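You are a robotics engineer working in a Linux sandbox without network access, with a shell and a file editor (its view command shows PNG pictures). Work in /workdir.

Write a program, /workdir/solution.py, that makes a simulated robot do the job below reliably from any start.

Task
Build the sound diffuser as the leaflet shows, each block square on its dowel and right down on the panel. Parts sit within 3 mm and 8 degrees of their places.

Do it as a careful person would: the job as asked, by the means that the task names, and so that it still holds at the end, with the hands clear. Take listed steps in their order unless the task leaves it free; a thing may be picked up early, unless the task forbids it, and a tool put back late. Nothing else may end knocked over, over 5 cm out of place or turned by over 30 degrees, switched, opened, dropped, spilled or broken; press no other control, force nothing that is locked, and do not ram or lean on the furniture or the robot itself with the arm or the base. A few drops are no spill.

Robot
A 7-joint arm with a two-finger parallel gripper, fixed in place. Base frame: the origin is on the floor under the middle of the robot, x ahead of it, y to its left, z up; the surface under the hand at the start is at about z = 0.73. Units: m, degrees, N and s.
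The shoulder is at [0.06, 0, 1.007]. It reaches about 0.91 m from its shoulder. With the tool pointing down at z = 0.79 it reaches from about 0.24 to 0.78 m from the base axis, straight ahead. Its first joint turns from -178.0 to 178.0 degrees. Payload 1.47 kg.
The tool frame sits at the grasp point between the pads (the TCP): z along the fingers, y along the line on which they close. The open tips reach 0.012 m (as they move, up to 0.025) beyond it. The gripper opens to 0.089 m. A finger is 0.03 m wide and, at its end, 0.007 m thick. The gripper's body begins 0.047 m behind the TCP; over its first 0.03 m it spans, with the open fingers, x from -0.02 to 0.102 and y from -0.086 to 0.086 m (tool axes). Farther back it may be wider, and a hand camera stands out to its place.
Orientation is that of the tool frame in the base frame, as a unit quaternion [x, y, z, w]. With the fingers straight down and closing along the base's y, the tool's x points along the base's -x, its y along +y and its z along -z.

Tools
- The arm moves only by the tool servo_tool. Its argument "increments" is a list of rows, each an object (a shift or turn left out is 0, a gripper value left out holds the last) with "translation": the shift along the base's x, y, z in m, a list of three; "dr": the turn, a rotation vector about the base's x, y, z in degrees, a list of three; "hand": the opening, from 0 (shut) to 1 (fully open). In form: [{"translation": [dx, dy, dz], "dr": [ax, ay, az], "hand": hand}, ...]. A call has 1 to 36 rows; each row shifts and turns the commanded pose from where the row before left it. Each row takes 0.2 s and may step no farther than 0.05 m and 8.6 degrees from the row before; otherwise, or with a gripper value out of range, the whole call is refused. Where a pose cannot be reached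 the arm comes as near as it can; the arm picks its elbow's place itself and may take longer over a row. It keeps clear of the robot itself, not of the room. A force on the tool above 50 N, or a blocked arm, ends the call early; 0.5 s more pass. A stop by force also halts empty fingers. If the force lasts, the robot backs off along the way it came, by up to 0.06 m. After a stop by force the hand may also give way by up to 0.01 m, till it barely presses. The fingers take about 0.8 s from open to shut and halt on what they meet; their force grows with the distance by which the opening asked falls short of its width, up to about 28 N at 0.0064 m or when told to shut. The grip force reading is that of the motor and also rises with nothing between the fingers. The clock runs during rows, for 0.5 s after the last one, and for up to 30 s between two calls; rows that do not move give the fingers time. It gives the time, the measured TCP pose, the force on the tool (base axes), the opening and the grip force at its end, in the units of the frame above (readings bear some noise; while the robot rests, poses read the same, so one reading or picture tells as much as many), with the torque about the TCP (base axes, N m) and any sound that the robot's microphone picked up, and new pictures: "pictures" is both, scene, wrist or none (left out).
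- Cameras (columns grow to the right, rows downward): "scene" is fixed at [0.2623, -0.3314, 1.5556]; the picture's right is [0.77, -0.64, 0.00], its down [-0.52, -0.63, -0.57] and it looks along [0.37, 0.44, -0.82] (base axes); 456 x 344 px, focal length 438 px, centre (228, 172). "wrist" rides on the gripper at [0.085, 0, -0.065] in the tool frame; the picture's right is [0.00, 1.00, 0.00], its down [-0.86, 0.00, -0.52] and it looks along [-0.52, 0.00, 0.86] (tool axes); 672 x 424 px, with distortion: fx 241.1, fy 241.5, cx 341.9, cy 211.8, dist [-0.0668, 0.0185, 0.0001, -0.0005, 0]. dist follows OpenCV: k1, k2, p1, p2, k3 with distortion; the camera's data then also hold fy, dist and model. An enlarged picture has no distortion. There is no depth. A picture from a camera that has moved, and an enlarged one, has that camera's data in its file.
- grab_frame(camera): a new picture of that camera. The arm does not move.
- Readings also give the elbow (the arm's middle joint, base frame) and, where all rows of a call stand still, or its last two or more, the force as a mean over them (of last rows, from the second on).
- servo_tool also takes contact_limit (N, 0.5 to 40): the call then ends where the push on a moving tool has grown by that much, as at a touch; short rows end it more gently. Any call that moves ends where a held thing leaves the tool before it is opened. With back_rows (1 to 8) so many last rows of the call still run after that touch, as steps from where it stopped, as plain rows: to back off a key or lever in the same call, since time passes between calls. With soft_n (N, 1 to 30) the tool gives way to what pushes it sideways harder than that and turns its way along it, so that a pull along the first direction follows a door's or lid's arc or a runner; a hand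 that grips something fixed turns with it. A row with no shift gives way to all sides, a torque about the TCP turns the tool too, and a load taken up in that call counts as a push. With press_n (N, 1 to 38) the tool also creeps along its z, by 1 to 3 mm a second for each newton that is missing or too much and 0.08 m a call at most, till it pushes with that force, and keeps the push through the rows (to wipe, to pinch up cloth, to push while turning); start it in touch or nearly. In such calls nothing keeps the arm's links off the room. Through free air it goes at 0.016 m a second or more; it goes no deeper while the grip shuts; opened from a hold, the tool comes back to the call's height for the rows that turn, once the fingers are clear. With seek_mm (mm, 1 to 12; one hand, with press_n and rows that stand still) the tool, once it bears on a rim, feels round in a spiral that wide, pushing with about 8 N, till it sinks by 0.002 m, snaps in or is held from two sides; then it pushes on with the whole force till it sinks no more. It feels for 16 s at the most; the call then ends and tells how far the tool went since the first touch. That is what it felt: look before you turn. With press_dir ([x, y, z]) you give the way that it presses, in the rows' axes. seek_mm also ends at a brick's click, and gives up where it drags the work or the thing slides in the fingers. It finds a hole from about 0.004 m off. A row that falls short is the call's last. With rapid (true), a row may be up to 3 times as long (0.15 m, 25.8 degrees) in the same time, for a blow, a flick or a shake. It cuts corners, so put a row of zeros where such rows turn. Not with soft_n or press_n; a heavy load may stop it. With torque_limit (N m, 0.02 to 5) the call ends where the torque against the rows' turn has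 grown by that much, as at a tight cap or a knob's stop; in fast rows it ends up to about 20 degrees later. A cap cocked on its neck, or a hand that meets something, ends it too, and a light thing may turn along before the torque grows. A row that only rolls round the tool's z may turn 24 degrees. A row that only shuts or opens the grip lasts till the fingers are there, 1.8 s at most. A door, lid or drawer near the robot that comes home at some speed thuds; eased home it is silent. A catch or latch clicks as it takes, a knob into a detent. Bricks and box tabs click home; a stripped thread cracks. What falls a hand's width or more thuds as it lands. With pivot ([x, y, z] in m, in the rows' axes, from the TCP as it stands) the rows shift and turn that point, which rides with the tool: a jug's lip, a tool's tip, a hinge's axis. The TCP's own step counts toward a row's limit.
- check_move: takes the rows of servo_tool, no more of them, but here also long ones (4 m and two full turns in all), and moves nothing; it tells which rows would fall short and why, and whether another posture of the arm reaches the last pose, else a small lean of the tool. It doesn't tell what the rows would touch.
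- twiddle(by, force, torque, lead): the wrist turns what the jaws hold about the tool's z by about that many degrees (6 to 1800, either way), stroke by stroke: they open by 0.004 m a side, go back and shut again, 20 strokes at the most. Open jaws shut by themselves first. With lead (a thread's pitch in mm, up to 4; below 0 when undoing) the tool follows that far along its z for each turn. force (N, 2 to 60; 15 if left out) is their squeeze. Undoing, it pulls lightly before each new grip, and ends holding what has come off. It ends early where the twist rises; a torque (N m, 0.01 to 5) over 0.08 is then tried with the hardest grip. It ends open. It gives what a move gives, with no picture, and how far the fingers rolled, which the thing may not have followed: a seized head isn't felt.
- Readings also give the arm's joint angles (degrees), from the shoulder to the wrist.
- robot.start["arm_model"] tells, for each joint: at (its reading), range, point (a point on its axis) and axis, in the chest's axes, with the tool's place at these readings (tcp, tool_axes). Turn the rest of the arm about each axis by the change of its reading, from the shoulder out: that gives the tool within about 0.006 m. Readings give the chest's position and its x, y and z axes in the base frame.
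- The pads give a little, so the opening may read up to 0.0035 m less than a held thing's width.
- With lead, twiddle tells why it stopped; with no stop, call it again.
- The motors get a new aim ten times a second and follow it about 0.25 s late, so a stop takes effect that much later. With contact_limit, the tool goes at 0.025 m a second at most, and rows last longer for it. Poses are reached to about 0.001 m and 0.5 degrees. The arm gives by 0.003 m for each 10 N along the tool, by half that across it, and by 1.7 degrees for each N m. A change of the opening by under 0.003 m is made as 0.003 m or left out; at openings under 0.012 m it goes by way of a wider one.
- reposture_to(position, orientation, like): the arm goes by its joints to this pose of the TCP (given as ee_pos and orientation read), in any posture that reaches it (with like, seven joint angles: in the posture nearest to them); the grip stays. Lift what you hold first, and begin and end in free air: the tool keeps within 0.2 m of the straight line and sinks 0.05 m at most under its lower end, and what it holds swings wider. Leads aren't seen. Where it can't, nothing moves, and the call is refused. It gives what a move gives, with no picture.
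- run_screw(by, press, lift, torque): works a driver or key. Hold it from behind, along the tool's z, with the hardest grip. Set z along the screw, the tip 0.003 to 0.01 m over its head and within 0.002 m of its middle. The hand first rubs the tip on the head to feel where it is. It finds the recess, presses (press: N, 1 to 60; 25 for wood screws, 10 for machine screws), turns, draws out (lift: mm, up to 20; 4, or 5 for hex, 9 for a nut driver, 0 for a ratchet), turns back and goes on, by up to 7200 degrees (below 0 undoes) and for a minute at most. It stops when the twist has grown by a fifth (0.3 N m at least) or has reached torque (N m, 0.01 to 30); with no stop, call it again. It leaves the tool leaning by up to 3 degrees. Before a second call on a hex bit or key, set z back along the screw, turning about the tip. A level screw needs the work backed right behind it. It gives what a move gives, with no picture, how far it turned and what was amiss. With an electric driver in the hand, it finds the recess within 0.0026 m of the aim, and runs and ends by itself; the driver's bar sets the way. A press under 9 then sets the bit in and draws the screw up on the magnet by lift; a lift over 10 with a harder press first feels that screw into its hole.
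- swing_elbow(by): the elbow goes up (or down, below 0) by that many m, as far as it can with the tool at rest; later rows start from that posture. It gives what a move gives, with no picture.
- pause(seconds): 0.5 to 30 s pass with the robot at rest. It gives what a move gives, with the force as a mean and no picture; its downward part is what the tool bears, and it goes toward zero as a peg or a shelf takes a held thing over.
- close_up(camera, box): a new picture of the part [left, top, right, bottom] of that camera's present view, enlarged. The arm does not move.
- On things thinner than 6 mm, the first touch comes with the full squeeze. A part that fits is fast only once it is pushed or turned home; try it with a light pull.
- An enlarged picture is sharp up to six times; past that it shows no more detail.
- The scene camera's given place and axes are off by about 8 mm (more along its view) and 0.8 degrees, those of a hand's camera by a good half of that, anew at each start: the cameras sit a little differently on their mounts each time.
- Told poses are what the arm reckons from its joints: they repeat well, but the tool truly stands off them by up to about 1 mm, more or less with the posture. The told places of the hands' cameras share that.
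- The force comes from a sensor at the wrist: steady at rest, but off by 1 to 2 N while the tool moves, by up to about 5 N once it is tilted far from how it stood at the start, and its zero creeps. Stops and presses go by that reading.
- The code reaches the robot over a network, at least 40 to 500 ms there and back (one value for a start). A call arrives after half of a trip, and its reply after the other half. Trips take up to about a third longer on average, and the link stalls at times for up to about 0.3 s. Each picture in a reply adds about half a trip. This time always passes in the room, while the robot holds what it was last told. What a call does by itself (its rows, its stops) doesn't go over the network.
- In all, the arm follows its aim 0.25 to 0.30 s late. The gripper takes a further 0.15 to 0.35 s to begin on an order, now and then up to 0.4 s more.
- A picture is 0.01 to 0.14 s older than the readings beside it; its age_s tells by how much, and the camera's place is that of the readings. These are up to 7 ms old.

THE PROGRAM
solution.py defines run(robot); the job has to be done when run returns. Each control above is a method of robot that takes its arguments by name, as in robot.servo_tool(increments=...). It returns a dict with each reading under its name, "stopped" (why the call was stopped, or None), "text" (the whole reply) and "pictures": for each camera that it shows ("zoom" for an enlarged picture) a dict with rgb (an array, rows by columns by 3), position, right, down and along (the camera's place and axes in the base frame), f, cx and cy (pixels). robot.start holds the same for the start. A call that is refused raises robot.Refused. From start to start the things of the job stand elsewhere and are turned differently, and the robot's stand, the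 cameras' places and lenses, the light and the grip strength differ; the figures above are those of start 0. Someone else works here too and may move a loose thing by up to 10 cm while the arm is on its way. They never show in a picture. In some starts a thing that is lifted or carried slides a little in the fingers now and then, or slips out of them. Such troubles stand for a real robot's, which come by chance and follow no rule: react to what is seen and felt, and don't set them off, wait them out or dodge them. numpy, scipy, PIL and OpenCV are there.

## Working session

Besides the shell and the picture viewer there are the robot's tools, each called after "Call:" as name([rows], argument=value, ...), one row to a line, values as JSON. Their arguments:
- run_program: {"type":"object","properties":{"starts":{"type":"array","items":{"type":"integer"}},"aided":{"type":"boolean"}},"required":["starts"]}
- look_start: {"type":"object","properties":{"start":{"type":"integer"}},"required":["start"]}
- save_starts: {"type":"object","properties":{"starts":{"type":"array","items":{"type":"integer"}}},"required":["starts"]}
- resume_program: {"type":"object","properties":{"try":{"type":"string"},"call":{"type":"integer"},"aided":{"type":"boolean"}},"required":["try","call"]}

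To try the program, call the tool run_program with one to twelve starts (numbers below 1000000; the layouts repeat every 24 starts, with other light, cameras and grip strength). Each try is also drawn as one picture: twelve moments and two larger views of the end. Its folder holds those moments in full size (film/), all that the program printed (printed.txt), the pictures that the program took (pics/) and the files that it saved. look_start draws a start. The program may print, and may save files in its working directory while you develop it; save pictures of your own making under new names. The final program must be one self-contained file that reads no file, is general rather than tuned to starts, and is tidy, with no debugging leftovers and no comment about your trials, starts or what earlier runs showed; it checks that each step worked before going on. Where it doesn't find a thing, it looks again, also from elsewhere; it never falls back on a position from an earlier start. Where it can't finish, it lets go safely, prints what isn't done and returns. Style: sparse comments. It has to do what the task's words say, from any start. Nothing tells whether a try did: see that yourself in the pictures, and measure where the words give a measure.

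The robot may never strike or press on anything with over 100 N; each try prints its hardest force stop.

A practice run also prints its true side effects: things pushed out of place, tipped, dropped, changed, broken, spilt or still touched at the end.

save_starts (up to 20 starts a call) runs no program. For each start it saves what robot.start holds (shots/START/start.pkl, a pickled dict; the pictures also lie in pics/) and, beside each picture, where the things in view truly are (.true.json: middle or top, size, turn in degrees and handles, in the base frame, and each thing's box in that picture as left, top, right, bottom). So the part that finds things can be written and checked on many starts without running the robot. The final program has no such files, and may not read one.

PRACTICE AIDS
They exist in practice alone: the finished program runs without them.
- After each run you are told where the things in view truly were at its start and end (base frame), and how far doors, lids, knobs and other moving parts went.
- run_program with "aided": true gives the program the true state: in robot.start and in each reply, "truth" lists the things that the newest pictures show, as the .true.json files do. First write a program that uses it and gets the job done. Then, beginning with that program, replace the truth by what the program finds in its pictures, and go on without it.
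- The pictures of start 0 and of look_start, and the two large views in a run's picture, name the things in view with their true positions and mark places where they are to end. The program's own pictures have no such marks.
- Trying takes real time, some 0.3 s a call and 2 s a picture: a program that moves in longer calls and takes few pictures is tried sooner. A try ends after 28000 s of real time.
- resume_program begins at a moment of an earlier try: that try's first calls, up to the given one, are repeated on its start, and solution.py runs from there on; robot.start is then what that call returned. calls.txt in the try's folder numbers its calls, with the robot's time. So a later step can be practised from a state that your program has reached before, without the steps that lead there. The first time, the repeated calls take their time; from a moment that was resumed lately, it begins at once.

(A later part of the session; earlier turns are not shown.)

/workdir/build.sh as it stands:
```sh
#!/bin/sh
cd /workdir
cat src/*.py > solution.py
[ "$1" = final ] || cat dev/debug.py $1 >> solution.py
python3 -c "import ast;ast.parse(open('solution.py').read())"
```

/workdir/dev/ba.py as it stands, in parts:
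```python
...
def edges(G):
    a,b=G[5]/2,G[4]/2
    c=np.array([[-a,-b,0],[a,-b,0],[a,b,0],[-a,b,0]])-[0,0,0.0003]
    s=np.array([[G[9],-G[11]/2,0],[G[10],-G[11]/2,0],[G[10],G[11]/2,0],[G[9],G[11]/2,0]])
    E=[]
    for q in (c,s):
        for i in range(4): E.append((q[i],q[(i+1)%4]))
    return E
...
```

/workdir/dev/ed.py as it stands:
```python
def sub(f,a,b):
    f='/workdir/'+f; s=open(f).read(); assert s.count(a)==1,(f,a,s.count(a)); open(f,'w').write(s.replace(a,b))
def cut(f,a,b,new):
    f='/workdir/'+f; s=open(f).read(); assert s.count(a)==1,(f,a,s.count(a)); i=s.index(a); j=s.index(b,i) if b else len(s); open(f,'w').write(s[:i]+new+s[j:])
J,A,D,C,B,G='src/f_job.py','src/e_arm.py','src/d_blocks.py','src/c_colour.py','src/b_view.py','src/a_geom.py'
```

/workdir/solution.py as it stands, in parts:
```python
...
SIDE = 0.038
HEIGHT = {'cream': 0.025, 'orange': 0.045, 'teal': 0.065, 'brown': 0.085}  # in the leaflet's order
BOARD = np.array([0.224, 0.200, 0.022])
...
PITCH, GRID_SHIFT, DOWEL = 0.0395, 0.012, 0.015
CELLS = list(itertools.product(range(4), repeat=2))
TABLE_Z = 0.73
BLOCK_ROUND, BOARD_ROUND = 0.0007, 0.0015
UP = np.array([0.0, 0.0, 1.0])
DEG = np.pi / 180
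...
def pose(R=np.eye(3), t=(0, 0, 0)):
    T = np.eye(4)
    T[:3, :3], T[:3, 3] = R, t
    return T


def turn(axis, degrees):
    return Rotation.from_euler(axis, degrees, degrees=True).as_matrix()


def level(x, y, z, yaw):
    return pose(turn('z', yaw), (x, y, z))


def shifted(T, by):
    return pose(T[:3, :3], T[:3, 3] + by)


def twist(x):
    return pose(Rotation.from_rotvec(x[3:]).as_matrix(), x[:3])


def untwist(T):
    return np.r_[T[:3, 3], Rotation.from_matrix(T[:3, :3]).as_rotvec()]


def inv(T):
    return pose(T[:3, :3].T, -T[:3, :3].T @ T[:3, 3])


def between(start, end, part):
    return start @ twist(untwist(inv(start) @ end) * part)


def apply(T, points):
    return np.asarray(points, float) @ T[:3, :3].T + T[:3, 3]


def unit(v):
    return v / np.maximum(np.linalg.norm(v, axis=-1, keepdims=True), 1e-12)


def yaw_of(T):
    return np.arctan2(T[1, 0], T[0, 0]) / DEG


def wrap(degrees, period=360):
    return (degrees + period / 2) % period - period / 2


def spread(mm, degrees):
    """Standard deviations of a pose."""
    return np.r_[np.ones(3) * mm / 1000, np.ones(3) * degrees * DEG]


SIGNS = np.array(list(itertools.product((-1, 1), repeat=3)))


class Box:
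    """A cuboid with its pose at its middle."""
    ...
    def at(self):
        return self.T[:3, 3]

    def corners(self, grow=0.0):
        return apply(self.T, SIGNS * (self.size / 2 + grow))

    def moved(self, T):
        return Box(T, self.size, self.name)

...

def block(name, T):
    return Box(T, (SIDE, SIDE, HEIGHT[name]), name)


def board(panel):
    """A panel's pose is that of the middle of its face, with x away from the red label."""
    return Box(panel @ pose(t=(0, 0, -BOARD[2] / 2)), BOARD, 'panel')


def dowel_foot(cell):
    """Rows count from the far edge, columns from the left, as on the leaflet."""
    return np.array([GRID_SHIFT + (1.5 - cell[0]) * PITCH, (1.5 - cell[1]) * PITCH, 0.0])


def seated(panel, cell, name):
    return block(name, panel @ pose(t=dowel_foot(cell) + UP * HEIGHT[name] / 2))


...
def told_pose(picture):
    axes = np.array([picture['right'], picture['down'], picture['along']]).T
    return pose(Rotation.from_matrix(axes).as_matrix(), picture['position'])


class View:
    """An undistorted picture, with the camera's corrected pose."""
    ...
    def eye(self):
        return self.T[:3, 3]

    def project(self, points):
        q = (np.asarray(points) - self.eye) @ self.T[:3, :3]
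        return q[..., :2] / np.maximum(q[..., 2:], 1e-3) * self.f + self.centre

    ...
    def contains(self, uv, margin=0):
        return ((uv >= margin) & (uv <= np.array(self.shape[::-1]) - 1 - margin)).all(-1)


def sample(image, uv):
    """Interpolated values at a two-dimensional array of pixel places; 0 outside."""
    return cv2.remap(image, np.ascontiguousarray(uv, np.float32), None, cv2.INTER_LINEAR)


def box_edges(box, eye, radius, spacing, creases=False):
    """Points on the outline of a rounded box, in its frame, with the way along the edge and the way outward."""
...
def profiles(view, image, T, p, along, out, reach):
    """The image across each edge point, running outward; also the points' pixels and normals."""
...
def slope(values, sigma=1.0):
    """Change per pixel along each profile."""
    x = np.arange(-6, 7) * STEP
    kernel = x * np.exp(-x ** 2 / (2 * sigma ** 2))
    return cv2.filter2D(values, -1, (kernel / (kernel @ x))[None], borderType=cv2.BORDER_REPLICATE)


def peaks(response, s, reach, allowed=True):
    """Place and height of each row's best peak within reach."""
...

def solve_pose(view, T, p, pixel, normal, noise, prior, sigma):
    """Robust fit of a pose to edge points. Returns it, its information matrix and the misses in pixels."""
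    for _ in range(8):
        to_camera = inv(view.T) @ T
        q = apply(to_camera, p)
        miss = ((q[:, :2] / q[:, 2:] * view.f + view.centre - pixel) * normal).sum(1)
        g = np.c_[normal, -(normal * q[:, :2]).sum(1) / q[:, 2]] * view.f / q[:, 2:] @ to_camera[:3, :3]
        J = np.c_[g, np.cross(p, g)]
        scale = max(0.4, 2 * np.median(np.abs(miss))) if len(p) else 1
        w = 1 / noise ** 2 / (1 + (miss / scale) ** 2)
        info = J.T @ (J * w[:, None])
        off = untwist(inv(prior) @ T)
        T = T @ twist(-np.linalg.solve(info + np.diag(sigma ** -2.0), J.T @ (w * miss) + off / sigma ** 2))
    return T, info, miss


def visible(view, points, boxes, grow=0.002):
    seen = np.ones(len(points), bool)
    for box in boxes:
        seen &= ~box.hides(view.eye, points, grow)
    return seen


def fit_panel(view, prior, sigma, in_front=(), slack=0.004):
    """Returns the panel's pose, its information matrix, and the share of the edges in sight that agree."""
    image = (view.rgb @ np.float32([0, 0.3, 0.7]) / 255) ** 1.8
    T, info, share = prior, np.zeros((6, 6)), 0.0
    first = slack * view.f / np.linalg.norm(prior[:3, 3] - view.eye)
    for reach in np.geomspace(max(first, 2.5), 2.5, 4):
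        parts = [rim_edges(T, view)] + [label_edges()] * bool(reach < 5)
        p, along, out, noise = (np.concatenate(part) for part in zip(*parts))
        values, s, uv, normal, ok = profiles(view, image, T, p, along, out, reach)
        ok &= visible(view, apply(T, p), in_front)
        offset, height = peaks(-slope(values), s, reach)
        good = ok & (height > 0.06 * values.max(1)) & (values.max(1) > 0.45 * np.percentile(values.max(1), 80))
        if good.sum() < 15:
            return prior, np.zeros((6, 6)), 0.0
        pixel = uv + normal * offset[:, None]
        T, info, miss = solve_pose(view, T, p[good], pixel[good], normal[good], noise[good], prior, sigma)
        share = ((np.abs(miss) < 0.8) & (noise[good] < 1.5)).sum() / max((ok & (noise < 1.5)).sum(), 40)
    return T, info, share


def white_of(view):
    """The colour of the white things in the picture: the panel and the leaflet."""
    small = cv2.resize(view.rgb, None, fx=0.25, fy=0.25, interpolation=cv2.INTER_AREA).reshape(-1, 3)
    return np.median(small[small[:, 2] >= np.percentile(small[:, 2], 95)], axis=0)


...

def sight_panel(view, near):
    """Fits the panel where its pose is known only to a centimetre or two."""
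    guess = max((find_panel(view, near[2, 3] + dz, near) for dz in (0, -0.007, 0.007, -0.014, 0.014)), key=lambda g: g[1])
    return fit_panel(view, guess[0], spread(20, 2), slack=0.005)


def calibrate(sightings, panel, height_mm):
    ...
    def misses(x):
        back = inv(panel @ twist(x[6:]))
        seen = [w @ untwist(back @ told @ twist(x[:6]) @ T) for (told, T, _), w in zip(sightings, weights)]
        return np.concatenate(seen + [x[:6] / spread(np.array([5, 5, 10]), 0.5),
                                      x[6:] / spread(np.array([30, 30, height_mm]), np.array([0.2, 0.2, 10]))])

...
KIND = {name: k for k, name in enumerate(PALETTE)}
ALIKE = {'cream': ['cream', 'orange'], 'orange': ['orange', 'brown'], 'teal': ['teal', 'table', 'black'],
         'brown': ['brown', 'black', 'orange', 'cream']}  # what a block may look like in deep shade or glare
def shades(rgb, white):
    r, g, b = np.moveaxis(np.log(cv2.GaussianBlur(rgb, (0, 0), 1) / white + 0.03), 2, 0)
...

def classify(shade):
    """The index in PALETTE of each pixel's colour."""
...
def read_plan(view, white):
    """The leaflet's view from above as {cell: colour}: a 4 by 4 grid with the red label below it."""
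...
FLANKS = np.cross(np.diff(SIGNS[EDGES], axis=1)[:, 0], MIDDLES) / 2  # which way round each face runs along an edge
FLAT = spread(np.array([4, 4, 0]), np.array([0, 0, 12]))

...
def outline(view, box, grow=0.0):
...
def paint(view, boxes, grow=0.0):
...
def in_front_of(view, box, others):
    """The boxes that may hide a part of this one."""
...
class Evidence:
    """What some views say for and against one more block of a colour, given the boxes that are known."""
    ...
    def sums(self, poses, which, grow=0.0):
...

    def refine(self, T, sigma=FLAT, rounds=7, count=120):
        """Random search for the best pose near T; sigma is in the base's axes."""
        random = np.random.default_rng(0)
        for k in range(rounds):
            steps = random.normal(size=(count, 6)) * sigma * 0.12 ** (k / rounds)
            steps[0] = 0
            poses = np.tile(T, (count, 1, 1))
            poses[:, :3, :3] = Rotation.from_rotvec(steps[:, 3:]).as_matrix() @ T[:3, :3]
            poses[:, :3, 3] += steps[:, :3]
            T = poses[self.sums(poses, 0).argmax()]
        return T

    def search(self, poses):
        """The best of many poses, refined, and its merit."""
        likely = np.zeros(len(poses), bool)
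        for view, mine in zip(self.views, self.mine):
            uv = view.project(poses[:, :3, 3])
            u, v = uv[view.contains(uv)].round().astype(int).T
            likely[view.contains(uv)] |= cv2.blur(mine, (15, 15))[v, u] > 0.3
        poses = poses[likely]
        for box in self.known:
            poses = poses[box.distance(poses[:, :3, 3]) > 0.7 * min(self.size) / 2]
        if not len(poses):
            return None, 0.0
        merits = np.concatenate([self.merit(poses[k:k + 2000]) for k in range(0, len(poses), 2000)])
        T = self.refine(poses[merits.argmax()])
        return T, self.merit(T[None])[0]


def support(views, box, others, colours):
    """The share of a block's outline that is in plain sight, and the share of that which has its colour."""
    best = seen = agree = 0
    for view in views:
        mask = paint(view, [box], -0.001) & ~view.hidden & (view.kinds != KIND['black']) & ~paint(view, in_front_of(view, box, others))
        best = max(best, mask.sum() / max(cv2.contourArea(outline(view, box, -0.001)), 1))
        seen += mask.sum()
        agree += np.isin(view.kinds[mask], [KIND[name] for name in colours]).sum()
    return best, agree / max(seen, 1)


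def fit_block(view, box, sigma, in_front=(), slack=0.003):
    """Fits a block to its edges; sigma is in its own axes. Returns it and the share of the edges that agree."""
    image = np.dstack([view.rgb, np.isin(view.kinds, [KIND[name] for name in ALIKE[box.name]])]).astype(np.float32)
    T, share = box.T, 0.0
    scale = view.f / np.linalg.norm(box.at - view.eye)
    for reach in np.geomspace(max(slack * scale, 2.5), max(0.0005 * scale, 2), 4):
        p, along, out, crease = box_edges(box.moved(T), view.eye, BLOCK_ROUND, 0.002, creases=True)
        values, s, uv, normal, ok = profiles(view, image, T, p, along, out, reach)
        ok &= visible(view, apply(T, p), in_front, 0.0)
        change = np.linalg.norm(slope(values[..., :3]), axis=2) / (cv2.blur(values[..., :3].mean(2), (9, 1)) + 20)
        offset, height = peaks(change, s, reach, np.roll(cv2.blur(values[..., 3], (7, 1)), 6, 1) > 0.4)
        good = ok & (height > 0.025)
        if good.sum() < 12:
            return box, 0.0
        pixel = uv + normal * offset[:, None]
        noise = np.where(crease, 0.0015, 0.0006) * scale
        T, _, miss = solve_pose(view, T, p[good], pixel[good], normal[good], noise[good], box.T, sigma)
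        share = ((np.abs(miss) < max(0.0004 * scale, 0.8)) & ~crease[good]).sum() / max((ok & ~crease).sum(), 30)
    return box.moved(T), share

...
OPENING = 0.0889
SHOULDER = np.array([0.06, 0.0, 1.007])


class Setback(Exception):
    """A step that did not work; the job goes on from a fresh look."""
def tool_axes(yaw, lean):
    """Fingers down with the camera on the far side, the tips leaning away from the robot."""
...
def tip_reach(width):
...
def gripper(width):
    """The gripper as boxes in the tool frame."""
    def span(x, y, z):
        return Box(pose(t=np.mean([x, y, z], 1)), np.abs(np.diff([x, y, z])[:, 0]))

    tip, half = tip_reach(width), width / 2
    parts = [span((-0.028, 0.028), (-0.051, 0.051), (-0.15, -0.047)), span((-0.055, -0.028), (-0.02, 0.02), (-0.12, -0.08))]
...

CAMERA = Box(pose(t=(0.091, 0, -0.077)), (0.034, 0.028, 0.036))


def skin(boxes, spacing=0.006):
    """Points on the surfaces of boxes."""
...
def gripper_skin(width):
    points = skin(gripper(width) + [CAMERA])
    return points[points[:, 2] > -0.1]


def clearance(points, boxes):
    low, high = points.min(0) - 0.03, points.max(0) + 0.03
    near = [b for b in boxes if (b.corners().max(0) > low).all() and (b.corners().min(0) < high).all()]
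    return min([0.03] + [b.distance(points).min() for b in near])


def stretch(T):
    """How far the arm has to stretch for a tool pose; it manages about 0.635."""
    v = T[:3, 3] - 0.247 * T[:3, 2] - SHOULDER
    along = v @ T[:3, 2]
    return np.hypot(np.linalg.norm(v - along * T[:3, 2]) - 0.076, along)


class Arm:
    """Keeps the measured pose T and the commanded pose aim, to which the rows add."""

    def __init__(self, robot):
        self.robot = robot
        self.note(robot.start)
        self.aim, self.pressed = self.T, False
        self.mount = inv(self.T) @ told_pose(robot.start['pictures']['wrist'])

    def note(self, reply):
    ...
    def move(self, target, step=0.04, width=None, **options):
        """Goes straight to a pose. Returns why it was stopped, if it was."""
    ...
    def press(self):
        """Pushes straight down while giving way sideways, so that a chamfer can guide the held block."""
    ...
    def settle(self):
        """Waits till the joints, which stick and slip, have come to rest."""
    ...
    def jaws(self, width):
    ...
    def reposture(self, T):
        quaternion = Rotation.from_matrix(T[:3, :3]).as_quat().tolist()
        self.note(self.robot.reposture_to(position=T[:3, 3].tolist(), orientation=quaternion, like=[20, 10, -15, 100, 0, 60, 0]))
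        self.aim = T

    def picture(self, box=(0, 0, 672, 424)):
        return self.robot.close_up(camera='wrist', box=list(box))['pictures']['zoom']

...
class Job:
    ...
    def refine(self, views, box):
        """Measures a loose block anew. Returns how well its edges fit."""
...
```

```bash
cd /workdir; cp -r src src_016; cat > /tmp/e1.py <<'E'
exec(open('/workdir/dev/ed.py').read())
# ---- geometry
sub(G,"TABLE_Z = 0.73\n","TRAY = np.array([0.28, 0.75, 0.0085])\nTABLE_Z = 0.73\n")
sub(G,'''def untwist(T):''','''def aligning(a, b):
    """The least turn that takes one direction to another."""
    return Rotation.from_rotvec(unit(np.cross(a, b)) * np.arccos(np.clip(a @ b, -1, 1))).as_matrix()


def untwist(T):''')
sub(G,'''def spread(mm, degrees):
    """Standard deviations of a pose."""
    return np.r_[np.ones(3) * mm / 1000, np.ones(3) * degrees * DEG]
''','''def spread(mm, degrees):
    """Standard deviations of a pose."""
    return np.r_[np.ones(3) * mm / 1000, np.ones(3) * degrees * DEG]


def apart(a, b, mm, degrees):
    """The distance between two poses, in steps of this size."""
    return np.linalg.norm(untwist(inv(a) @ b) / spread(mm, degrees))
''')
sub(G,'''def block(name, T):''','''def span(x, y, z, frame=np.eye(4)):
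    return Box(frame @ pose(t=np.mean([x, y, z], 1)), np.abs(np.diff([x, y, z])[:, 0]))


def block(name, T):''')
# ---- multi-view pose solver
cut(B,"def solve_pose(","def visible(",'''Marks = collections.namedtuple('Marks', 'view points pixels normals noise')


def edge_misses(marks, T):
    """By how many pixels a pose misses the marks, and how that changes with the pose."""
    view, p, pixel, normal, _ = marks
    to_camera = inv(view.T) @ T
    q = apply(to_camera, p)
    g = np.c_[normal, -(normal * q[:, :2]).sum(1) / q[:, 2]] * view.f / q[:, 2:] @ to_camera[:3, :3]
    return ((q[:, :2] / q[:, 2:] * view.f + view.centre - pixel) * normal).sum(1), np.c_[g, np.cross(p, g)]


def solve_pose(marks, T, prior, sigma):
    """Robust fit of a pose to the marks of some views. Returns it, its information matrix and the misses."""
    noise = np.concatenate([m.noise for m in marks])
    for _ in range(8):
        miss, J = (np.concatenate(part) for part in zip(*(edge_misses(m, T) for m in marks)))
        w = 1 / noise ** 2 / (1 + (miss / max(0.4, 2 * np.median(np.abs(miss)))) ** 2)
        info = J.T @ (J * w[:, None])
        off = untwist(inv(prior) @ T)
        T = T @ twist(-np.linalg.solve(info + np.diag(sigma ** -2.0), J.T @ (w * miss) + off / sigma ** 2))
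    return T, info, miss


''')
sub(B,"solve_pose(view, T, p[good], pixel[good], normal[good], noise[good], prior, sigma)","solve_pose([Marks(view, p[good], pixel[good], normal[good], noise[good])], T, prior, sigma)")
sub(B,'''def sight_panel(view, near):''','''def sight_panel(view, near, in_front=()):''')
sub(B,"spread(20, 2), slack=0.005)","spread(20, 2), in_front, slack=0.005)")
sub(B,"spread(np.array([5, 5, 10]), 0.5)","spread((5, 5, 10), 0.5)")
sub(B,"spread(np.array([30, 30, height_mm]), np.array([0.2, 0.2, 10]))","spread((30, 30, height_mm), (0.2, 0.2, 10))")
# ---- blocks
sub(D,"FLAT = spread(np.array([4, 4, 0]), np.array([0, 0, 12]))","""FLAT, FREE = spread((4, 4, 0), (0, 0, 12)), spread(5, 12)
STANDING = turn('z', [[0], [22], [45], [67]])
LYING = turn('yz', [(90, yaw) for yaw in np.arange(0, 180, 22.5)])""")
sub(D,'''    def search(self, poses):''','''    def search(self, poses, sigma):''')
sub(D,"T = self.refine(poses[merits.argmax()])","T = self.refine(poses[merits.argmax()], sigma)")
sub(D,"def refine(self, T, sigma=FLAT, rounds=7, count=120):","def refine(self, T, sigma, rounds=7, count=120):")
cut(D,"def fit_block(",None,'''def fit_block(views, box, sigma, others=(), slack=0.003):
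    """Fits a block to its edges; sigma is in its own axes. Returns it and the share of the edges that agree."""
    images = [np.dstack([view.rgb, has_colour(view, ALIKE[box.name])]).astype(np.float32) for view in views]
    T, share = box.T, 0.0
    for part in np.linspace(0, 1, 4):
        marks, limits, in_sight = [], [], 0
        for view, image in zip(views, images):
            scale = view.f / np.linalg.norm(box.at - view.eye)
            reach = max(slack * scale, 2.5) ** (1 - part) * max(0.0005 * scale, 2) ** part
            p, along, out, crease = box_edges(box.moved(T), view.eye, BLOCK_ROUND, 0.002, creases=True)
            values, s, uv, normal, ok = profiles(view, image, T, p, along, out, reach)
            ok &= visible(view, apply(T, p), [*others, *view.hand], 0.0)
            change = np.linalg.norm(slope(values[..., :3]), axis=2) / (cv2.blur(values[..., :3].mean(2), (9, 1)) + 20)
            offset, height = peaks(change, s, reach, np.roll(cv2.blur(values[..., 3], (7, 1)), 6, 1) > 0.4)
            good = ok & (height > 0.025)
            pixel, noise = uv + normal * offset[:, None], np.where(crease, 0.0015, 0.0006) * scale
            marks.append(Marks(view, p[good], pixel[good], normal[good], noise[good]))
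            limits.extend(~crease[good] * max(0.0004 * scale, 0.8))
            in_sight += (ok & ~crease).sum()
        if len(limits) < 12:
            return box, 0.0
        T, _, miss = solve_pose(marks, T, box.T, sigma)
        share = (np.abs(miss) < limits).sum() / max(in_sight, 30)
    return box.moved(T), share


def fit_freely(views, box, others):
    """Fits a block that may stand, lie or lean. Returns it and the share of the edges that agree."""
    evidence = Evidence(views, box.name, others, near=box)
    starts = [box.T] + [pose(R, box.at) for R in (*STANDING[::2], *LYING[::2])]
    rough = np.array([evidence.refine(evidence.refine(T, 2 * FREE), FREE / 2) for T in starts])
    best = rough[np.argsort(-evidence.sums(rough, 0))[:3]]
    best = [*best] + [evidence.refine(best[0] @ pose(turn(axis, 90)), FREE / 3) for axis in 'xy']
    fits = [fit_block(views, box.moved(T), spread(3, 6), others) for T in best]
    return max(fits, key=lambda fit: fit[1] + evidence.merit(fit[0].T[None])[0])


def hole_contrast(views, box, others):
    """How much the middle of a block's lower end stands out, as a hole does; None if no view shows that end."""
    rings = turn('z', np.arange(0, 360, 15)[:, None])[:, :, 0] * np.array([0.0015, 0.003, 0.008, 0.011])[:, None, None]
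    points = apply(box.T, rings - UP * box.size[2] / 2)
    contrasts = []
    for view in views:
        uv = view.project(points)
        facing = unit(points[0, 0] - view.eye) @ box.T[:3, 2] > 0.2
        if facing and view.contains(uv).all() and visible(view, points[:2].reshape(-1, 3), [*others, *view.hand], 0.0).all():
            grey = np.log(sample(view.rgb.mean(2), uv) + 5)
            contrasts.append(np.abs(grey[:2] - np.median(grey[2:])).mean())
    return np.median(contrasts) if contrasts else None
''')
cut(D,"def support(","def fit_block(",'''def has_colour(view, names):
    return np.isin(view.kinds, [KIND[name] for name in names])


def support(views, box, others, colours):
    """The share of a block's outline that is in plain sight, and the share of that which has its colour."""
    best = seen = agree = 0
    for view in views:
        covered = view.hidden | has_colour(view, ['black']) | paint(view, in_front_of(view, box, others))
        mask = paint(view, [box], -0.001) & ~covered
        best = max(best, mask.sum() / max(cv2.contourArea(outline(view, box, -0.001)), 1))
        seen += mask.sum()
        agree += has_colour(view, colours)[mask].sum()
    return best, agree / max(seen, 1)


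''')
# ---- arm
sub(A,'''    def span(x, y, z):
        return Box(pose(t=np.mean([x, y, z], 1)), np.abs(np.diff([x, y, z])[:, 0]))

''','')
sub(A,"CAMERA = Box(pose(t=(0.091, 0, -0.077)), (0.034, 0.028, 0.036))\n","""CAMERA = span((0.074, 0.108), (-0.014, 0.014), (-0.095, -0.059))
WRIST = span((-0.05, 0.05), (-0.05, 0.05), (-0.29, -0.14))
""")
sub(A,"return points[points[:, 2] > -0.1]","return np.r_[points[points[:, 2] > -0.1], skin([WRIST], 0.02)]")
cut(A,"def stretch(","class Arm",'''def strain(T):
    """A cost for tool poses that stretch or fold the arm too far, or straighten its wrist."""
    wrist = T[:3, 3] - 0.247 * T[:3, 2] - SHOULDER
    along = wrist @ T[:3, 2]
    stretch = np.hypot(np.linalg.norm(wrist - along * T[:3, 2]) - 0.076, along)
    outward = unit(wrist[:2]) @ T[:2, 2]
    return 2000 * max(0, stretch - 0.63, 0.24 - stretch) + 100 * max(0, outward - 0.62)


''')
sub(A,"like=[20, 10, -15, 100, 0, 60, 0]))\n        self.aim = T\n","""like=POSTURE))
        self.aim = T

    def wound_up(self):
        joints = self.reply['joint angles']
        return abs(joints[2]) > 50 or abs(joints[4]) > 70 or joints[5] < 5 or abs(joints[6]) > 150
""")
sub(A,"SHOULDER = np.array([0.06, 0.0, 1.007])\n","SHOULDER = np.array([0.06, 0.0, 1.007])\nPOSTURE = [20, 10, -15, 100, 0, 60, 0]\n")
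E
python3 /tmp/e1.py
cat > src/f_job.py <<'E'

# ---------------------------------------------------------------- grips

Grip = collections.namedtuple('Grip', 'T width cost')
RELEASE = 0.046
LEANS = (-37, 61)  # as far as the hand can lean over the table, with the camera below or above
BLOCKED = 40  # the cost of what cannot be done
PAD = np.array(list(itertools.product(np.linspace(-0.013, 0.013, 5), [0], np.linspace(-0.018, -0.002, 4))))


def top_grips(box):
    """Tool poses that take a standing block by its upper end, with their costs."""
    top = box.at + UP * box.size[2] / 2
    for quarter, lean, depth in itertools.product(range(0, 360, 90), range(4, 41, 4), (0.026, 0.021, 0.0165, 0.013)):
        yaw = wrap(yaw_of(box.T) + quarter)
        R, a = tool_axes(yaw, lean), lean * DEG
        tip = top + turn('z', yaw) @ (depth * np.tan(a) / 2, 0, 0.015 * np.sin(a) - depth)
        yield pose(R, tip - tip_reach(SIDE) * R[:, 2]), lean / 12 + 0.02 / depth + 100 * max(0, 0.017 - depth)


def any_grips(box):
    """Tool poses that take a block by two opposite faces, however it lies, with their costs."""
    for k, sign, lean in itertools.product(range(3), (1, -1), (-35, -30, -20, -10, 0, 10, 20, 30, 40, 50, 55, 60)):
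        y = sign * box.T[:3, k]
        if abs(y[2]) > 0.75 or box.size[k] > 0.07:
            continue
        z = unit(y * y[2] - UP)
        R = np.c_[np.cross(y, z), y, z] @ turn('y', lean)
        for a, b in itertools.product(np.linspace(-1, 1, 5), repeat=2):
            offset = box.T[:3, :3] @ (np.insert([a, b], k, 0) * (box.size / 2 - 0.004))
            tip = pose(R, box.at + offset + 0.008 * R[:, 2])
            overlap = (box.distance(apply(tip, PAD)) < 0).mean()
            if overlap > 0.4 and offset[2] > -0.005:
                cost = abs(lean - 5) / 25 + 4 * (1 - overlap) + 30 * np.linalg.norm(offset)
                yield tip @ pose(t=-UP * tip_reach(box.size[k])), cost


def in_hand(box, T):
    """The block in the tool frame, once the pads have squared it up, and its thickness between them."""
    hold = inv(T) @ box.T
    k = np.abs(hold[1, :3]).argmax()
    R = aligning(hold[:3, k], np.array([0, np.sign(hold[1, k]), 0])) @ hold[:3, :3]
    return box.moved(pose(R, hold[:3, 3] * (1, 0, 1))), box.size[k]


def approach(T):
    """The place from which the fingers slide down along the faces that they are to grip."""
    return shifted(T, 0.03 * unit(UP - T[:3, 1] * T[2, 1]))


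def cramp(poses, width, boxes, margin):
    """A cost for how near the gripper comes to the boxes."""
    room = min(clearance(apply(T, gripper_skin(round(width, 3))), boxes) for T in poses)
    return 1000 * max(0, margin - room) + BLOCKED * (room < 0.0005)


def cheapest(options, price):
    """The best of (pose, cost) options, where price adds a part that is slow to work out."""
    best = None, np.inf
    for T, cost in sorted(options, key=lambda option: option[1]):
        if cost >= best[1]:
            break
        best = min(best, (T, cost + price(T, best[1] - cost)), key=lambda option: option[1])
    return best


# ---------------------------------------------------------------- the workplace

class Bench:
    """What stands where."""

    def __init__(self, panel):
        self.panel, self.plan = panel, None
        self.loose, self.placed = [], []
        self.tray = shifted(panel, -UP * BOARD[2])
        self.ground = [Box(shifted(self.tray, -UP * TRAY[2] / 2), TRAY),
                       span((-0.5, 0.5), (-0.6, 0.6), (-0.1, -TRAY[2]), self.tray)]
        leaflet = span((0, 0.04), (-0.3, 0.3), (0, 0.4), self.tray @ pose(turn('y', 30), (0.15, 0, -TRAY[2])))
        self.walls = [leaflet] + [span((-0.6, 0.6), (side * 0.48, side * 0.7), (-0.1, 0.8), self.tray) for side in (-1, 1)]
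        self.spots = []  # free places on the table

    @property
    def floor(self):
        return self.tray[2, 3]

    def seat(self, cell):
        name = self.plan[cell]
        return block(name, self.panel @ pose(t=dowel_foot(cell) + UP * HEIGHT[name] / 2))

    def things(self, but=None):
        built = [self.seat(cell) for cell in self.placed if cell is not but]
        return [box for box in self.loose if box is not but] + built + [board(self.panel)]

    def obstacles(self, but=None):
        dowels = [Box(self.panel @ pose(t=dowel_foot(cell) + UP * DOWEL / 2), (0.008, 0.008, DOWEL))
                  for cell in CELLS if cell not in self.placed]
        return self.things(but) + dowels + self.ground

    def missing(self):
        names = [box.name for box in self.things()]
        return [name for name in reversed(HEIGHT) for _ in range(4 - names.count(name))]

    def stands(self, box):
        return box.T[2, 2] > 0.997 and -TRAY[2] - 0.003 < box.at[2] - box.size[2] / 2 - self.floor < 0.003

    def covers_panel(self, box):
        x, y, z = apply(inv(self.panel), skin([box])).T
        return ((np.abs(x) < BOARD[0] / 2 - 0.004) & (np.abs(y) < BOARD[1] / 2 - 0.004) & (z > -0.004)).any()

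    def cell_of(self, box):
        """The free cell in which a block sits as it should, if any."""
        for cell in CELLS:
            off = inv(self.seat(cell).T) @ box.T
            square = off[2, 2] > 0.997 and abs(wrap(yaw_of(off), 90)) < 3
            if self.plan[cell] == box.name and cell not in self.placed and square and np.linalg.norm(off[:3, 3]) < 0.003:
                return cell
        return None

    def resting_poses(self, name, fallen):
        """Poses of a block that stands on the tray or the table, or else of one that lies there or on the panel."""
        grid = np.array(list(itertools.product(np.arange(-0.28, 0.16, 0.008), np.arange(-0.46, 0.46, 0.008), [0])))
        grid[:, 2] = np.where((np.abs(grid[:, :2]) < TRAY[:2] / 2).all(1), 0, -TRAY[2])
        feet = apply(self.tray, grid)
        beside = board(self.panel).distance(feet + UP * 0.01) > 0.01
        sets = [(feet[beside], LYING if fallen else STANDING)]
        if fallen:
            sets += [(feet[~beside] + UP * (BOARD[2] + z), R) for z in np.arange(0, 0.09, 0.012) for R in (STANDING, LYING)]
        parts = []
        for points, turns in sets:
            poses = np.tile(np.eye(4), (len(points), len(turns), 1, 1))
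            poses[..., :3, :3] = turns
            poses[..., :3, 3] = points[:, None] + UP * (HEIGHT[name] if turns is STANDING else SIDE) / 2
            parts.append(poses.reshape(-1, 4, 4))
        return np.concatenate(parts)

    def find(self, views, name, ruled_out):
        """The likeliest place of one more block of a colour, or None."""
        evidence = Evidence(views, name, self.things())
        options = []
        for fallen in (False, True):
            poses = self.resting_poses(name, fallen)
            for box in ruled_out:
                poses = poses[box.distance(poses[:, :3, 3]) > 0]
            T, merit = evidence.search(poses, FREE if fallen else FLAT)
            if merit > 0.25:
                seen, agree = support(views, block(name, T), self.things(), [name])
                if seen > 0.25 and agree > 0.55:
                    options.append((merit - 0.2 * fallen, block(name, T)))
                    if merit > 0.7:
                        break
        return max(options, key=lambda option: option[0])[1] if options else None

    def sits(self, views, cell):
        """Whether a built block is square on its dowel, as far as the views tell."""
        box, others = self.seat(cell), self.things(but=cell)
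        seen, agree = support(views, box, others, ALIKE[box.name] + ['brown'])
        fitted, share = fit_block(views, box, spread((1, 1, 0.01), (0.01, 0.01, 6)), others)
        return (seen < 0.4 or agree > 0.5) and (share < 0.6 or abs(wrap(yaw_of(fitted.T) - yaw_of(box.T))) < 3.5)

    def is_gone(self, views, box):
        seen, agree = support(views, box, self.things(but=box), ALIKE[box.name])
        return seen > 0.4 and agree < 0.7

    def remeasure(self, views, box):
        """Measures a loose block by its edges. Returns whether they fit."""
        sigma = spread((3, 3, 0.01), (0.01, 0.01, 8)) if self.stands(box) else spread(1.5, 3)
        fitted, share = fit_block(views, box, sigma, self.things(but=box), slack=0.004)
        if share > 0.55:
            box.T = fitted.T
        return share > 0.55

    def note_spots(self, views):
        around = np.array(list(itertools.product(np.linspace(-0.045, 0.045, 7), np.linspace(-0.045, 0.045, 7), [0])))
        self.spots = []
        for y in np.arange(-0.3, 0.31, 0.075):
            spot = apply(self.tray, (-0.205, y, -TRAY[2]))
            bare = np.zeros(len(around), bool)
            for view in views:
                table = np.float32(has_colour(view, ['table', 'teal']) & ~view.hidden)
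                bare |= sample(table, view.project(spot + around)[None])[0] > 0.5
            if bare.mean() > 0.9:
                self.spots.append(spot)


# ---------------------------------------------------------------- the job

OVERVIEW = pose(tool_axes(0, 10), (0.6, 0.08, 1.03))
WHOLE = (0, 0, 672, 424)
PROBES = [turn('z', a) @ (r, 0, 0) for r, angles in ((0, (0, 0)), (0.0011, (180, 0, 90, 270)), (0.0022, range(0, 360, 60)))
          for a in angles]
HOLE = 0.15  # the least contrast of a hole


class Job:
    def __init__(self, robot):
        self.arm = Arm(robot)
        self.correction = np.eye(4)
        self.white = self.bench = None
        self.held = None  # a block, with its pose in the tool frame
        self.inspected = []  # loose blocks that have had a close look
        self.tried = []  # tool poses used since the last block was seated

    # ------------------------------------------------------------ moving

    def check_grip(self, stopped):
        if self.held and (self.arm.width < 0.018 or 'left the tool' in (stopped or '')):
            self.held = None
            raise Setback('a block slipped out of the fingers')
        return stopped

    def feel(self, target, **options):
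        """Moves to a pose, and tells whether something stopped the arm."""
        return self.check_grip(self.arm.move(target, **options))

    def go(self, target, **options):
        if self.feel(target, **options):
            raise Setback('the arm was stopped on its way')

    def rise(self, z, step=0.02):
        if z > self.arm.aim[2, 3]:
            self.go(shifted(self.arm.aim, UP * (z - self.arm.aim[2, 3])), step=step)

    def travel(self, target, width=None):
        """Goes to the target pose or to above it, over everything that may stand in the way."""
        points = np.concatenate([gripper_skin(round(w, 2)) for w in (self.arm.width, width) if w is not None])
        if self.held:
            points = np.r_[points, skin([self.held])]
        start, boxes = self.arm.aim, self.bench.obstacles()
        z = 0.0
        for part in np.linspace(0, 1, 2 + int(apart(start, target, 20, 10))):
            T = between(start, target, part)
            hanging = apply(T, points) - UP * T[2, 3]
            z = max(z, self.bench.floor + max(HEIGHT.values()) + 0.01 - hanging[:, 2].min())
            while z < 1.05 and clearance(hanging + UP * z, boxes) < 0.012:
                z += 0.005
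        self.rise(z)
        self.go(shifted(target, UP * max(0, z - target[2, 3])), width=width)

    def unwind(self):
        if self.arm.wound_up():
            self.rise(self.bench.floor + 0.18)
            self.arm.reposture(OVERVIEW)

    # ------------------------------------------------------------ looking

    def look(self, box=WHOLE):
        view = View(self.arm.picture(box), self.correction)
        if self.white is None:
            self.white = white_of(view)
        view.kinds = classify(shades(view.rgb, self.white))
        view.hand = [part.moved(self.arm.T @ part.T) for part in gripper(self.arm.width)]
        view.hidden = paint(view, view.hand, 0.003)
        return view

    def look_at(self, points):
        """An enlarged view of these points."""
        size = np.array(WHOLE[2:])
        q = apply(inv(self.arm.T @ self.arm.mount @ self.correction), points)
        uv = q[:, :2] / np.maximum(q[:, 2:], 0.01) * self.arm.focal + self.arm.centre
        half = np.clip(((uv.max(0) - uv.min(0)) / size).max() / 2, 1 / 12, 0.5) * size
        middle = np.clip((uv.max(0) + uv.min(0)) / 2, half, size - half)
        return self.look(np.r_[middle - half, middle + half].round().astype(int).tolist())

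    def viewpoint(self, target, distance, yaw=0, lean=5, aim=(0, -0.25)):
        """A free tool pose within reach that has the target at this place in the picture."""
        options = []
        for other in range(lean - 30, 50, 5):
            R = tool_axes(yaw, other)
            T = pose(R, target - apply(pose(R) @ self.arm.mount, unit(np.r_[aim, 1]) * distance))
            options.append((abs(other - lean) + 10 * strain(T), T))
        T = min(options, key=lambda option: option[0])[1]
        for part in np.linspace(0, 1, 30):
            free = between(T, OVERVIEW, part)
            if not self.bench or clearance(apply(free, gripper_skin(OPENING)), self.bench.obstacles() + self.bench.walls) > 0.02:
                break
        return free

    def find_panel(self, z):
        for shift in ((0, 0, 0), (0, 0.15, 0), (0, -0.15, 0), (0.05, 0, 0.05)):
            self.go(shifted(OVERVIEW, shift))
            panel, match = find_panel(self.look(), z)
            if match > 0.35:
                return panel
        raise Setback('the panel was not found')

    def calibrate(self):
        """Finds the panel and the camera's true place on the hand from several views of the panel."""
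        self.arm.reposture(OVERVIEW)
        self.correction = np.eye(4)
        panel = first = self.find_panel(TABLE_Z + TRAY[2] + BOARD[2])
        sightings = []
        for yaw, lean, distance in ((0, 10, 0.35), (50, 10, 0.27), (0, 0, 0.25), (-50, 10, 0.27), (0, 22, 0.27), (0, 10, 0.2)):
            self.go(self.viewpoint(panel[:3, 3], distance, yaw, lean), width=OPENING)
            view = self.look_at(board(panel).corners(0.025))
            T, info, share = sight_panel(view, panel)
            if share > 0.6:
                sightings.append((view.told, inv(view.T) @ T, info))
                self.correction, panel = calibrate(sightings, first, 10)
        misses = [np.linalg.norm((told @ self.correction @ T - panel)[:3, 3]) for told, T, _ in sightings]
        if len(misses) < 5 or max(misses) > 0.004:
            raise Setback('the views of the panel do not agree')
        first[2, 3] = self.touch(panel)
        self.correction, panel = calibrate(sightings, first, 0.2)
        return level(*panel[:3, 3], yaw_of(panel))

    def touch(self, panel):
        """The height of the panel's face, felt beside the dowels."""
        T = panel @ pose(tool_axes(0, 0), (-0.085, 0, tip_reach(SIDE)))
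        self.go(shifted(T, UP * 0.12), width=SIDE)
        self.go(shifted(T, UP * 0.035), step=0.02, contact_limit=5)
        if not self.feel(shifted(T, -UP * 0.012), step=0.002, contact_limit=3) or self.arm.T[2, 3] > T[2, 3] + 0.009:
            raise Setback('the panel could not be felt')
        z = self.arm.T[2, 3] - tip_reach(SIDE)
        self.rise(z + 0.15)
        return z

    def read_leaflet(self):
        for shift in ((0, -0.06, 0.24), (0, 0.02, 0.26), (0.02, -0.14, 0.22), (-0.03, 0.1, 0.3)):
            self.go(pose(tool_axes(0, 35), self.bench.panel[:3, 3] + shift))
            for box in ((160, 0, 540, 240), WHOLE):
                plan = read_plan(self.look(box), self.white)
                if plan:
                    return plan
        raise Setback('the plan on the leaflet could not be read')

    def measure_panel(self, view):
        """The panel as this view shows it, or None where its edges don't fit."""
        bench = self.bench
        in_front = view.hand + bench.things()[:-1] + ([self.carried()] if self.held else [])
        T, _, share = fit_panel(view, bench.panel, spread((3, 3, 1), (0.1, 0.1, 2)), in_front)
        if share < 0.5:
            return None
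        bench.panel = level(*T[:2, 3], bench.panel[2, 3], yaw_of(T))
        return T

    def view_panel(self):
        """A close view of the panel, which is sought anew if it has been moved."""
        bench = self.bench
        for _ in range(3):
            self.travel(self.viewpoint(bench.panel[:3, 3], 0.32, lean=15), OPENING)
            view = self.look_at(board(bench.panel).corners(0.04))
            if self.measure_panel(view) is not None:
                return view
            bench.panel = self.find_panel(bench.panel[2, 3])
        raise Setback('the panel cannot be made out')

    def inspect(self, box):
        """Looks at a loose block from four sides to learn how it lies. Returns whether it is there."""
        bench, views = self.bench, []
        for lean, aim in ((27, (0.45, -0.5)), (0, (0.4, -0.15)), (0, (-0.4, -0.15)), (27, (-0.45, -0.5))):
            self.travel(self.viewpoint(box.at, 0.24, lean=lean, aim=aim), OPENING)
            views.append(self.look_at(box.corners(0.03)))
        others = bench.things(but=box)
        fitted, share = fit_freely(views, box, others)
        if share < 0.35 or support(views, fitted, others, ALIKE[box.name])[1] < 0.75:
            bench.loose.remove(box)
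            return False
        ways = [fitted, fitted.moved(fitted.T @ pose(turn('x', 180)))]
        contrasts = [hole_contrast(views, way, others) for way in ways]
        odds = [(0 if contrast is None else contrast - HOLE) + 0.01 * way.T[:3, 2] @ box.T[:3, 2]
                for way, contrast in zip(ways, contrasts)]
        box.T = ways[int(np.argmax(odds))].T
        if bench.stands(box):
            box.T = level(*box.at, yaw_of(box.T))
        self.inspected.append(box)
        cell = bench.cell_of(box)
        if cell:
            bench.loose.remove(box)
            bench.placed.append(cell)
        return True

    def survey(self):
        """Brings the bench up to date: checks the known blocks, and seeks the others from more and more places."""
        bench = self.bench
        self.unwind()
        views = [self.view_panel()]
        bench.placed = [cell for cell in bench.placed if bench.sits(views, cell)]
        untouched, ruled_out = not (bench.loose or bench.placed), []
        for stands in (((0.22, 5), (0, 5), (-0.22, 5)), ((-0.3, -10), (-0.1, 30), (0.1, -10), (0.3, 30))):
            for side, lean in stands:
                self.travel(self.viewpoint(apply(bench.tray, (0, side, BOARD[2])), 0.32, lean=lean), OPENING)
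                views.append(self.look())
            bench.note_spots(views)
            for box in list(bench.loose):
                before = box.T
                if bench.is_gone(views, box) or not bench.remeasure(views, box) or apart(before, box.T, 4, 8) > 1:
                    bench.loose.remove(box)
            for _ in range(3):
                found = []
                for name in bench.missing():
                    box = bench.find(views, name, [box for box in ruled_out if box.name == name])
                    if box:
                        bench.loose.append(box)
                        found.append(box)
                for box in found:
                    plain = untouched and bench.stands(box) and bench.remeasure(views, box)
                    if not plain and not self.inspect(box):
                        ruled_out.append(box)
                if not bench.missing():
                    return
                if not found:
                    break

    # ------------------------------------------------------------ choosing

    def effort(self, T):
        """A cost for a tool pose that is awkward to reach, or has been tried already."""
        yaw = abs(wrap(yaw_of(T @ pose(turn('z', 90))) + 90))
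        again = sum(apart(T, other, 8, 10) < 1 for other in self.tried)
        return yaw / 45 + max(0, yaw - 120) + max(strain(T), strain(shifted(T, UP * 0.09))) + 3 * again

    def seat_pose(self, held, cell):
        """The tool pose that seats a held block, and its cost."""
        boxes = self.bench.obstacles() + self.bench.walls
        poses = [self.bench.seat(cell).T @ pose(turn('z', quarter)) @ inv(held.T) for quarter in range(0, 360, 90)]
        return cheapest([(T, self.effort(T)) for T in poses], lambda T, _: 3 * cramp([T], RELEASE, boxes, 0.003))

    def rest_pose(self, held):
        """The tool pose that sets a held block on the table, upright or at least ready to be stood up, and its cost."""
        bench, options = self.bench, []
        boxes = bench.obstacles() + bench.walls
        spots = [spot for spot in bench.spots if clearance(spot[None] + UP * 0.015, bench.loose, 0.1) > 0.08]
        for face in np.r_[held.T[:3, :3].T, -held.T[:3, :3].T]:
            lean = np.arctan2(-face[0], face[2]) / DEG
            if abs(face[1]) < 0.5 and LEANS[0] < lean < LEANS[1]:
                for spot, yaw in itertools.product(spots, range(-90, 91, 45)):
                    R = tool_axes(yaw, lean)
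                    box = held.moved(pose(R) @ held.T)
                    T = pose(R, spot - box.at * (1, 1, 0) - UP * box.corners()[:, 2].min())
                    cost = 12 * (1 - box.T[2, 2]) + 4 * abs(box.T[0, 2]) + 3 * abs(spot[1])
                    options.append((T, cost + self.effort(T) / 2))
        width = np.abs(held.T[1, :3]) @ held.size
        return cheapest(options, lambda T, _: max(cramp([T], w, boxes, 0.004) for w in (width, width + 0.016)))

    def choose_grip(self, box, cell):
        """The best grip for seating a block in a cell or, with no cell, for setting it aside."""
        boxes, widths = self.bench.obstacles(but=box) + self.bench.walls, {}

        def price(T, limit):
            held, thickness = in_hand(box, T)
            cost = cramp([T], thickness, boxes, 0.004)
            if cost < limit:
                way = [T, approach(T), shifted(approach(T), UP * 0.03)]
                tight, widths[T.tobytes()] = min((max(cost, cramp(way, thickness + more, boxes + [box], 0.004)) - 30 * more,
                                                  thickness + more) for more in (0.012, 0.022))
                cost = tight + 0.66
            return cost if cost > limit else cost + (self.seat_pose(held, cell) if cell else self.rest_pose(held))[1]

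        T, cost = cheapest([(T, cost + self.effort(T)) for T, cost in (top_grips if cell else any_grips)(box)], price)
        return Grip(T, None if T is None else widths[T.tobytes()], cost)

    def choose_move(self):
        """The block to take next, its cell or None if it has to be set aside first, and the grip."""
        bench = self.bench
        cell = min((c for c in CELLS if c not in bench.placed), key=lambda c: HEIGHT[bench.plan[c]])
        in_way = [box for box in bench.loose if bench.covers_panel(box)]
        wanted = in_way or [box for box in bench.loose if box.name == bench.plan[cell]]
        if not wanted:
            raise Setback(f'no {bench.plan[cell]} block was found')
        wanted.sort(key=lambda box: -np.linalg.norm(box.at[:2]))
        gaps = {box: clearance(skin([box]), wanted, 0.1) for box in bench.loose if box not in wanted}
        moves = [(box, cell) for box in wanted if bench.stands(box) and not in_way] + [(box, None) for box in wanted]
        for box, goal in moves + [(box, None) for box in sorted(gaps, key=gaps.get) if gaps[box] < 0.08]:
            grip = self.choose_grip(box, goal)
            if grip.cost < BLOCKED:
                return box, goal, grip
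        raise Setback(f'there is no room to grip the {wanted[0].name} block')

    # ------------------------------------------------------------ handling

    def carried(self):
        return self.held.moved(self.arm.T @ self.held.T)

    def pick(self, box, cell, grip):
        """Takes a block after a last look from right above it."""
        bench = self.bench
        self.travel(shifted(grip.T, UP * max(0.06, bench.floor + 0.125 - grip.T[2, 3])), grip.width)
        view, before = self.look(), box.T
        if bench.is_gone([view], box) or not (bench.remeasure([view], box) or box in self.inspected):
            bench.loose.remove(box)
            raise Setback(f'the {box.name} block is not where it was')
        T = box.T @ inv(before) @ grip.T
        self.travel(approach(T), grip.width)
        bench.loose.remove(box)
        self.tried.append(T)
        self.go(approach(T), step=0.01, contact_limit=6)
        self.go(T, step=0.01, contact_limit=6)
        self.arm.jaws(0)
        self.held, thickness = in_hand(box, self.arm.T)
        if abs(self.arm.width - thickness) > 0.0035 or not self.measure_hold():
            self.held = None
            self.arm.jaws(max(grip.width, self.arm.width + 0.012))
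            raise Setback(f'the fingers did not get a good hold of the {box.name} block')

    def measure_hold(self):
        """Looks at the block in the fingers, which may have slid along the pads. Returns whether it was made out."""
        guess, others = self.carried(), self.bench.things()
        pinched = np.abs(self.held.T[1, :3]) > 0.7
        sigma = spread(np.where(pinched, 0.7, 2), np.where(pinched, 2, 0.3))
        views = [self.look_at(guess.corners(0.015))]
        fitted, share = fit_block(views, guess, sigma, others, slack=0.002)
        if share < 0.85:
            pads = self.arm.T @ pose(t=(0, 0, tip_reach(SIDE) - 0.008))
            for x, z, pitch in itertools.product((0, -0.004, 0.004), (0, 0.004, 0.008, -0.004), (0, -6, 6, -12, 12, -20, 20)):
                slid = guess.moved(pads @ pose(turn('y', pitch), (x, 0, z)) @ inv(pads) @ guess.T)
                other = fit_block(views, slid, sigma, others, slack=0.004)
                if other[1] > share + 0.05:
                    fitted, share = other
                if share > 0.9:
                    break
        if share > 0.55:
            self.held = self.held.moved(inv(self.arm.T) @ fitted.T)
        return share > 0.55

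    def aim_at(self, cell):
        """Measures the held block and the panel from where the hand is. Returns the tool pose that seats the block."""
        if not self.measure_hold():
            raise Setback('the block in the fingers cannot be made out')
        seen = self.measure_panel(self.look())
        if seen is None:
            raise Setback('the panel is not where it was')
        T, cost = self.seat_pose(self.held, cell)
        if cost > BLOCKED:
            raise Setback('the block has slid too far in the fingers')
        return seen @ inv(self.bench.panel) @ T

    def insert(self, seat, between_blocks):
        """Lowers the held block to the tool pose that seats it. Returns whether it got there."""
        if between_blocks and self.feel(shifted(seat, UP * (DOWEL + 0.003)), step=0.004, contact_limit=4):
            return False
        self.feel(seat, step=0.001, contact_limit=3)
        for _ in range(3):
            before = self.arm.T[2, 3]
            self.check_grip(self.arm.press())
            if self.arm.T[2, 3] > before - 0.002 or self.arm.T[2, 3] < seat[2, 3] + 0.001:
                break
        return self.arm.T[2, 3] < seat[2, 3] + 0.003

    def place(self, cell):
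        bench, name = self.bench, self.held.name
        around = [HEIGHT[bench.plan[c]] for c in bench.placed if max(abs(c[0] - cell[0]), abs(c[1] - cell[1])) == 1]
        hover = max(around + [DOWEL]) + 0.008
        self.travel(shifted(self.seat_pose(self.held, cell)[0], UP * (hover + 0.012)))
        self.go(shifted(self.aim_at(cell), UP * hover), step=0.015, contact_limit=5)
        for offset in PROBES:
            self.arm.settle()
            seat = shifted(self.aim_at(cell), offset)
            self.go(shifted(seat, UP * (hover - 0.003)))
            if self.insert(seat, bool(around)):
                break
            self.rise(seat[2, 3] + hover + 0.002, step=0.01)
        else:
            raise Setback(f'the {name} block does not go on its dowel')
        self.held = None
        bench.placed.append(cell)
        self.arm.jaws(RELEASE)
        self.rise(self.arm.aim[2, 3] + 0.045, step=0.01)
        if not bench.sits([self.look_at(bench.seat(cell).corners(0.02))], cell):
            bench.placed.remove(cell)
            raise Setback(f'the {name} block does not sit as it should')
        self.tried.clear()

    def let_go(self):
        """Lowers the held block till it bears on something, and leaves it there."""
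        drop = self.carried().corners()[:, 2].min() - self.bench.floor + TRAY[2] + 0.015
        self.feel(shifted(self.arm.aim, -UP * drop), step=0.002, contact_limit=3)
        box, self.held = self.carried(), None
        self.arm.jaws(self.arm.width + 0.016)
        self.bench.loose.append(box)
        self.rise(self.arm.aim[2, 3] + 0.08)
        return box

    def set_aside(self):
        """Puts the held block on a free part of the table, and looks how it came to rest."""
        for _ in range(3):
            T = self.rest_pose(self.held)[0]
            if T is None:
                raise Setback('there is no room to set a block down')
            if np.linalg.norm((T - self.arm.T)[:2, 3]) > 0.004 or apart(T, self.arm.T, np.inf, 3) > 1:
                self.travel(T)
                self.measure_hold()
        self.tried.append(T)
        self.go(shifted(T, UP * 0.02), step=0.015, contact_limit=5)
        box = self.let_go()
        self.unwind()
        if not self.inspect(box):
            raise Setback(f'the {box.name} block is not where it was put')

    # ------------------------------------------------------------ the whole

    def next_move(self):
        self.unwind()
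        box, cell, grip = self.choose_move()
        self.pick(box, cell, grip)
        if cell:
            self.place(cell)
        else:
            self.set_aside()

    def work(self):
        """Takes stock, then builds on till the diffuser is whole."""
        self.rise(TABLE_Z + 0.2)
        self.bench = bench = self.bench or Bench(self.calibrate())
        bench.plan = bench.plan or self.read_leaflet()
        if self.held:
            self.measure_hold()
            self.set_aside()
        self.survey()
        while len(bench.placed) < len(CELLS):
            if len(self.tried) > 30:
                raise Setback('the next block cannot be brought into a good grip')
            self.next_move()
            if len(bench.placed) == len(CELLS):
                self.survey()

    def withdraw(self):
        if self.held:
            self.let_go()
        self.rise(TABLE_Z + 0.25)
        self.go(OVERVIEW)


def run(robot):
    job = Job(robot)
    setbacks = collections.Counter()  # by the number of blocks built
    trouble = None
    while max(setbacks.values(), default=0) < 10:
        try:
            job.work()
            trouble = None
            break
        except (Setback, robot.Refused) as setback:
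            trouble = setback
            setbacks[len(job.bench.placed) if job.bench else 0] += 1
    try:
        job.withdraw()
    except (Setback, robot.Refused) as setback:
        print(f'Not done: the hand is not clear, as {setback}.')
    if trouble:
        left = len(CELLS) - (len(job.bench.placed) if job.bench else 0)
        print(f'Not done: {left} of the {len(CELLS)} blocks are not on their dowels, as {trouble}.')
    else:
        print('Done: all blocks sit on their dowels.')
E
cat > /tmp/e2.py <<'E'
exec(open('/workdir/dev/ed.py').read())
cut(A,"def clearance(","def strain(",'''def clearance(points, boxes, most=0.03):
    low, high = points.min(0) - most, points.max(0) + most
    near = [b for b in boxes if (b.corners().max(0) > low).all() and (b.corners().min(0) < high).all()]
    return min([most] + [b.distance(points).min() for b in near])


''')
sub(A,"""        self.mount = inv(self.T) @ told_pose(robot.start['pictures']['wrist'])
""","""        camera = robot.start['pictures']['wrist']
        self.mount, self.focal, self.centre = inv(self.T) @ told_pose(camera), camera['f'], (camera['cx'], camera['cy'])
""")
sub(A,"def picture(self, box=(0, 0, 672, 424)):","def picture(self, box):")
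cut(G,"\n\ndef seated(",None,"")
E
python3 /tmp/e2.py; ./build.sh final; python3 -c "
import solution as s, numpy as np
for y in (0,30,-100):
  for l in (0,58,-30):
    T=s.pose(s.tool_axes(y,l)); print(round(s.wrap(s.yaw_of(T @ s.pose(s.turn('z', 90))) + 90)), end=' ')
"; python3 -m pyflakes solution.py 2>&1 | head
```

```text
0 0 0 30 30 30 -100 -100 -100 
python3.13: No module named pyflakes
```

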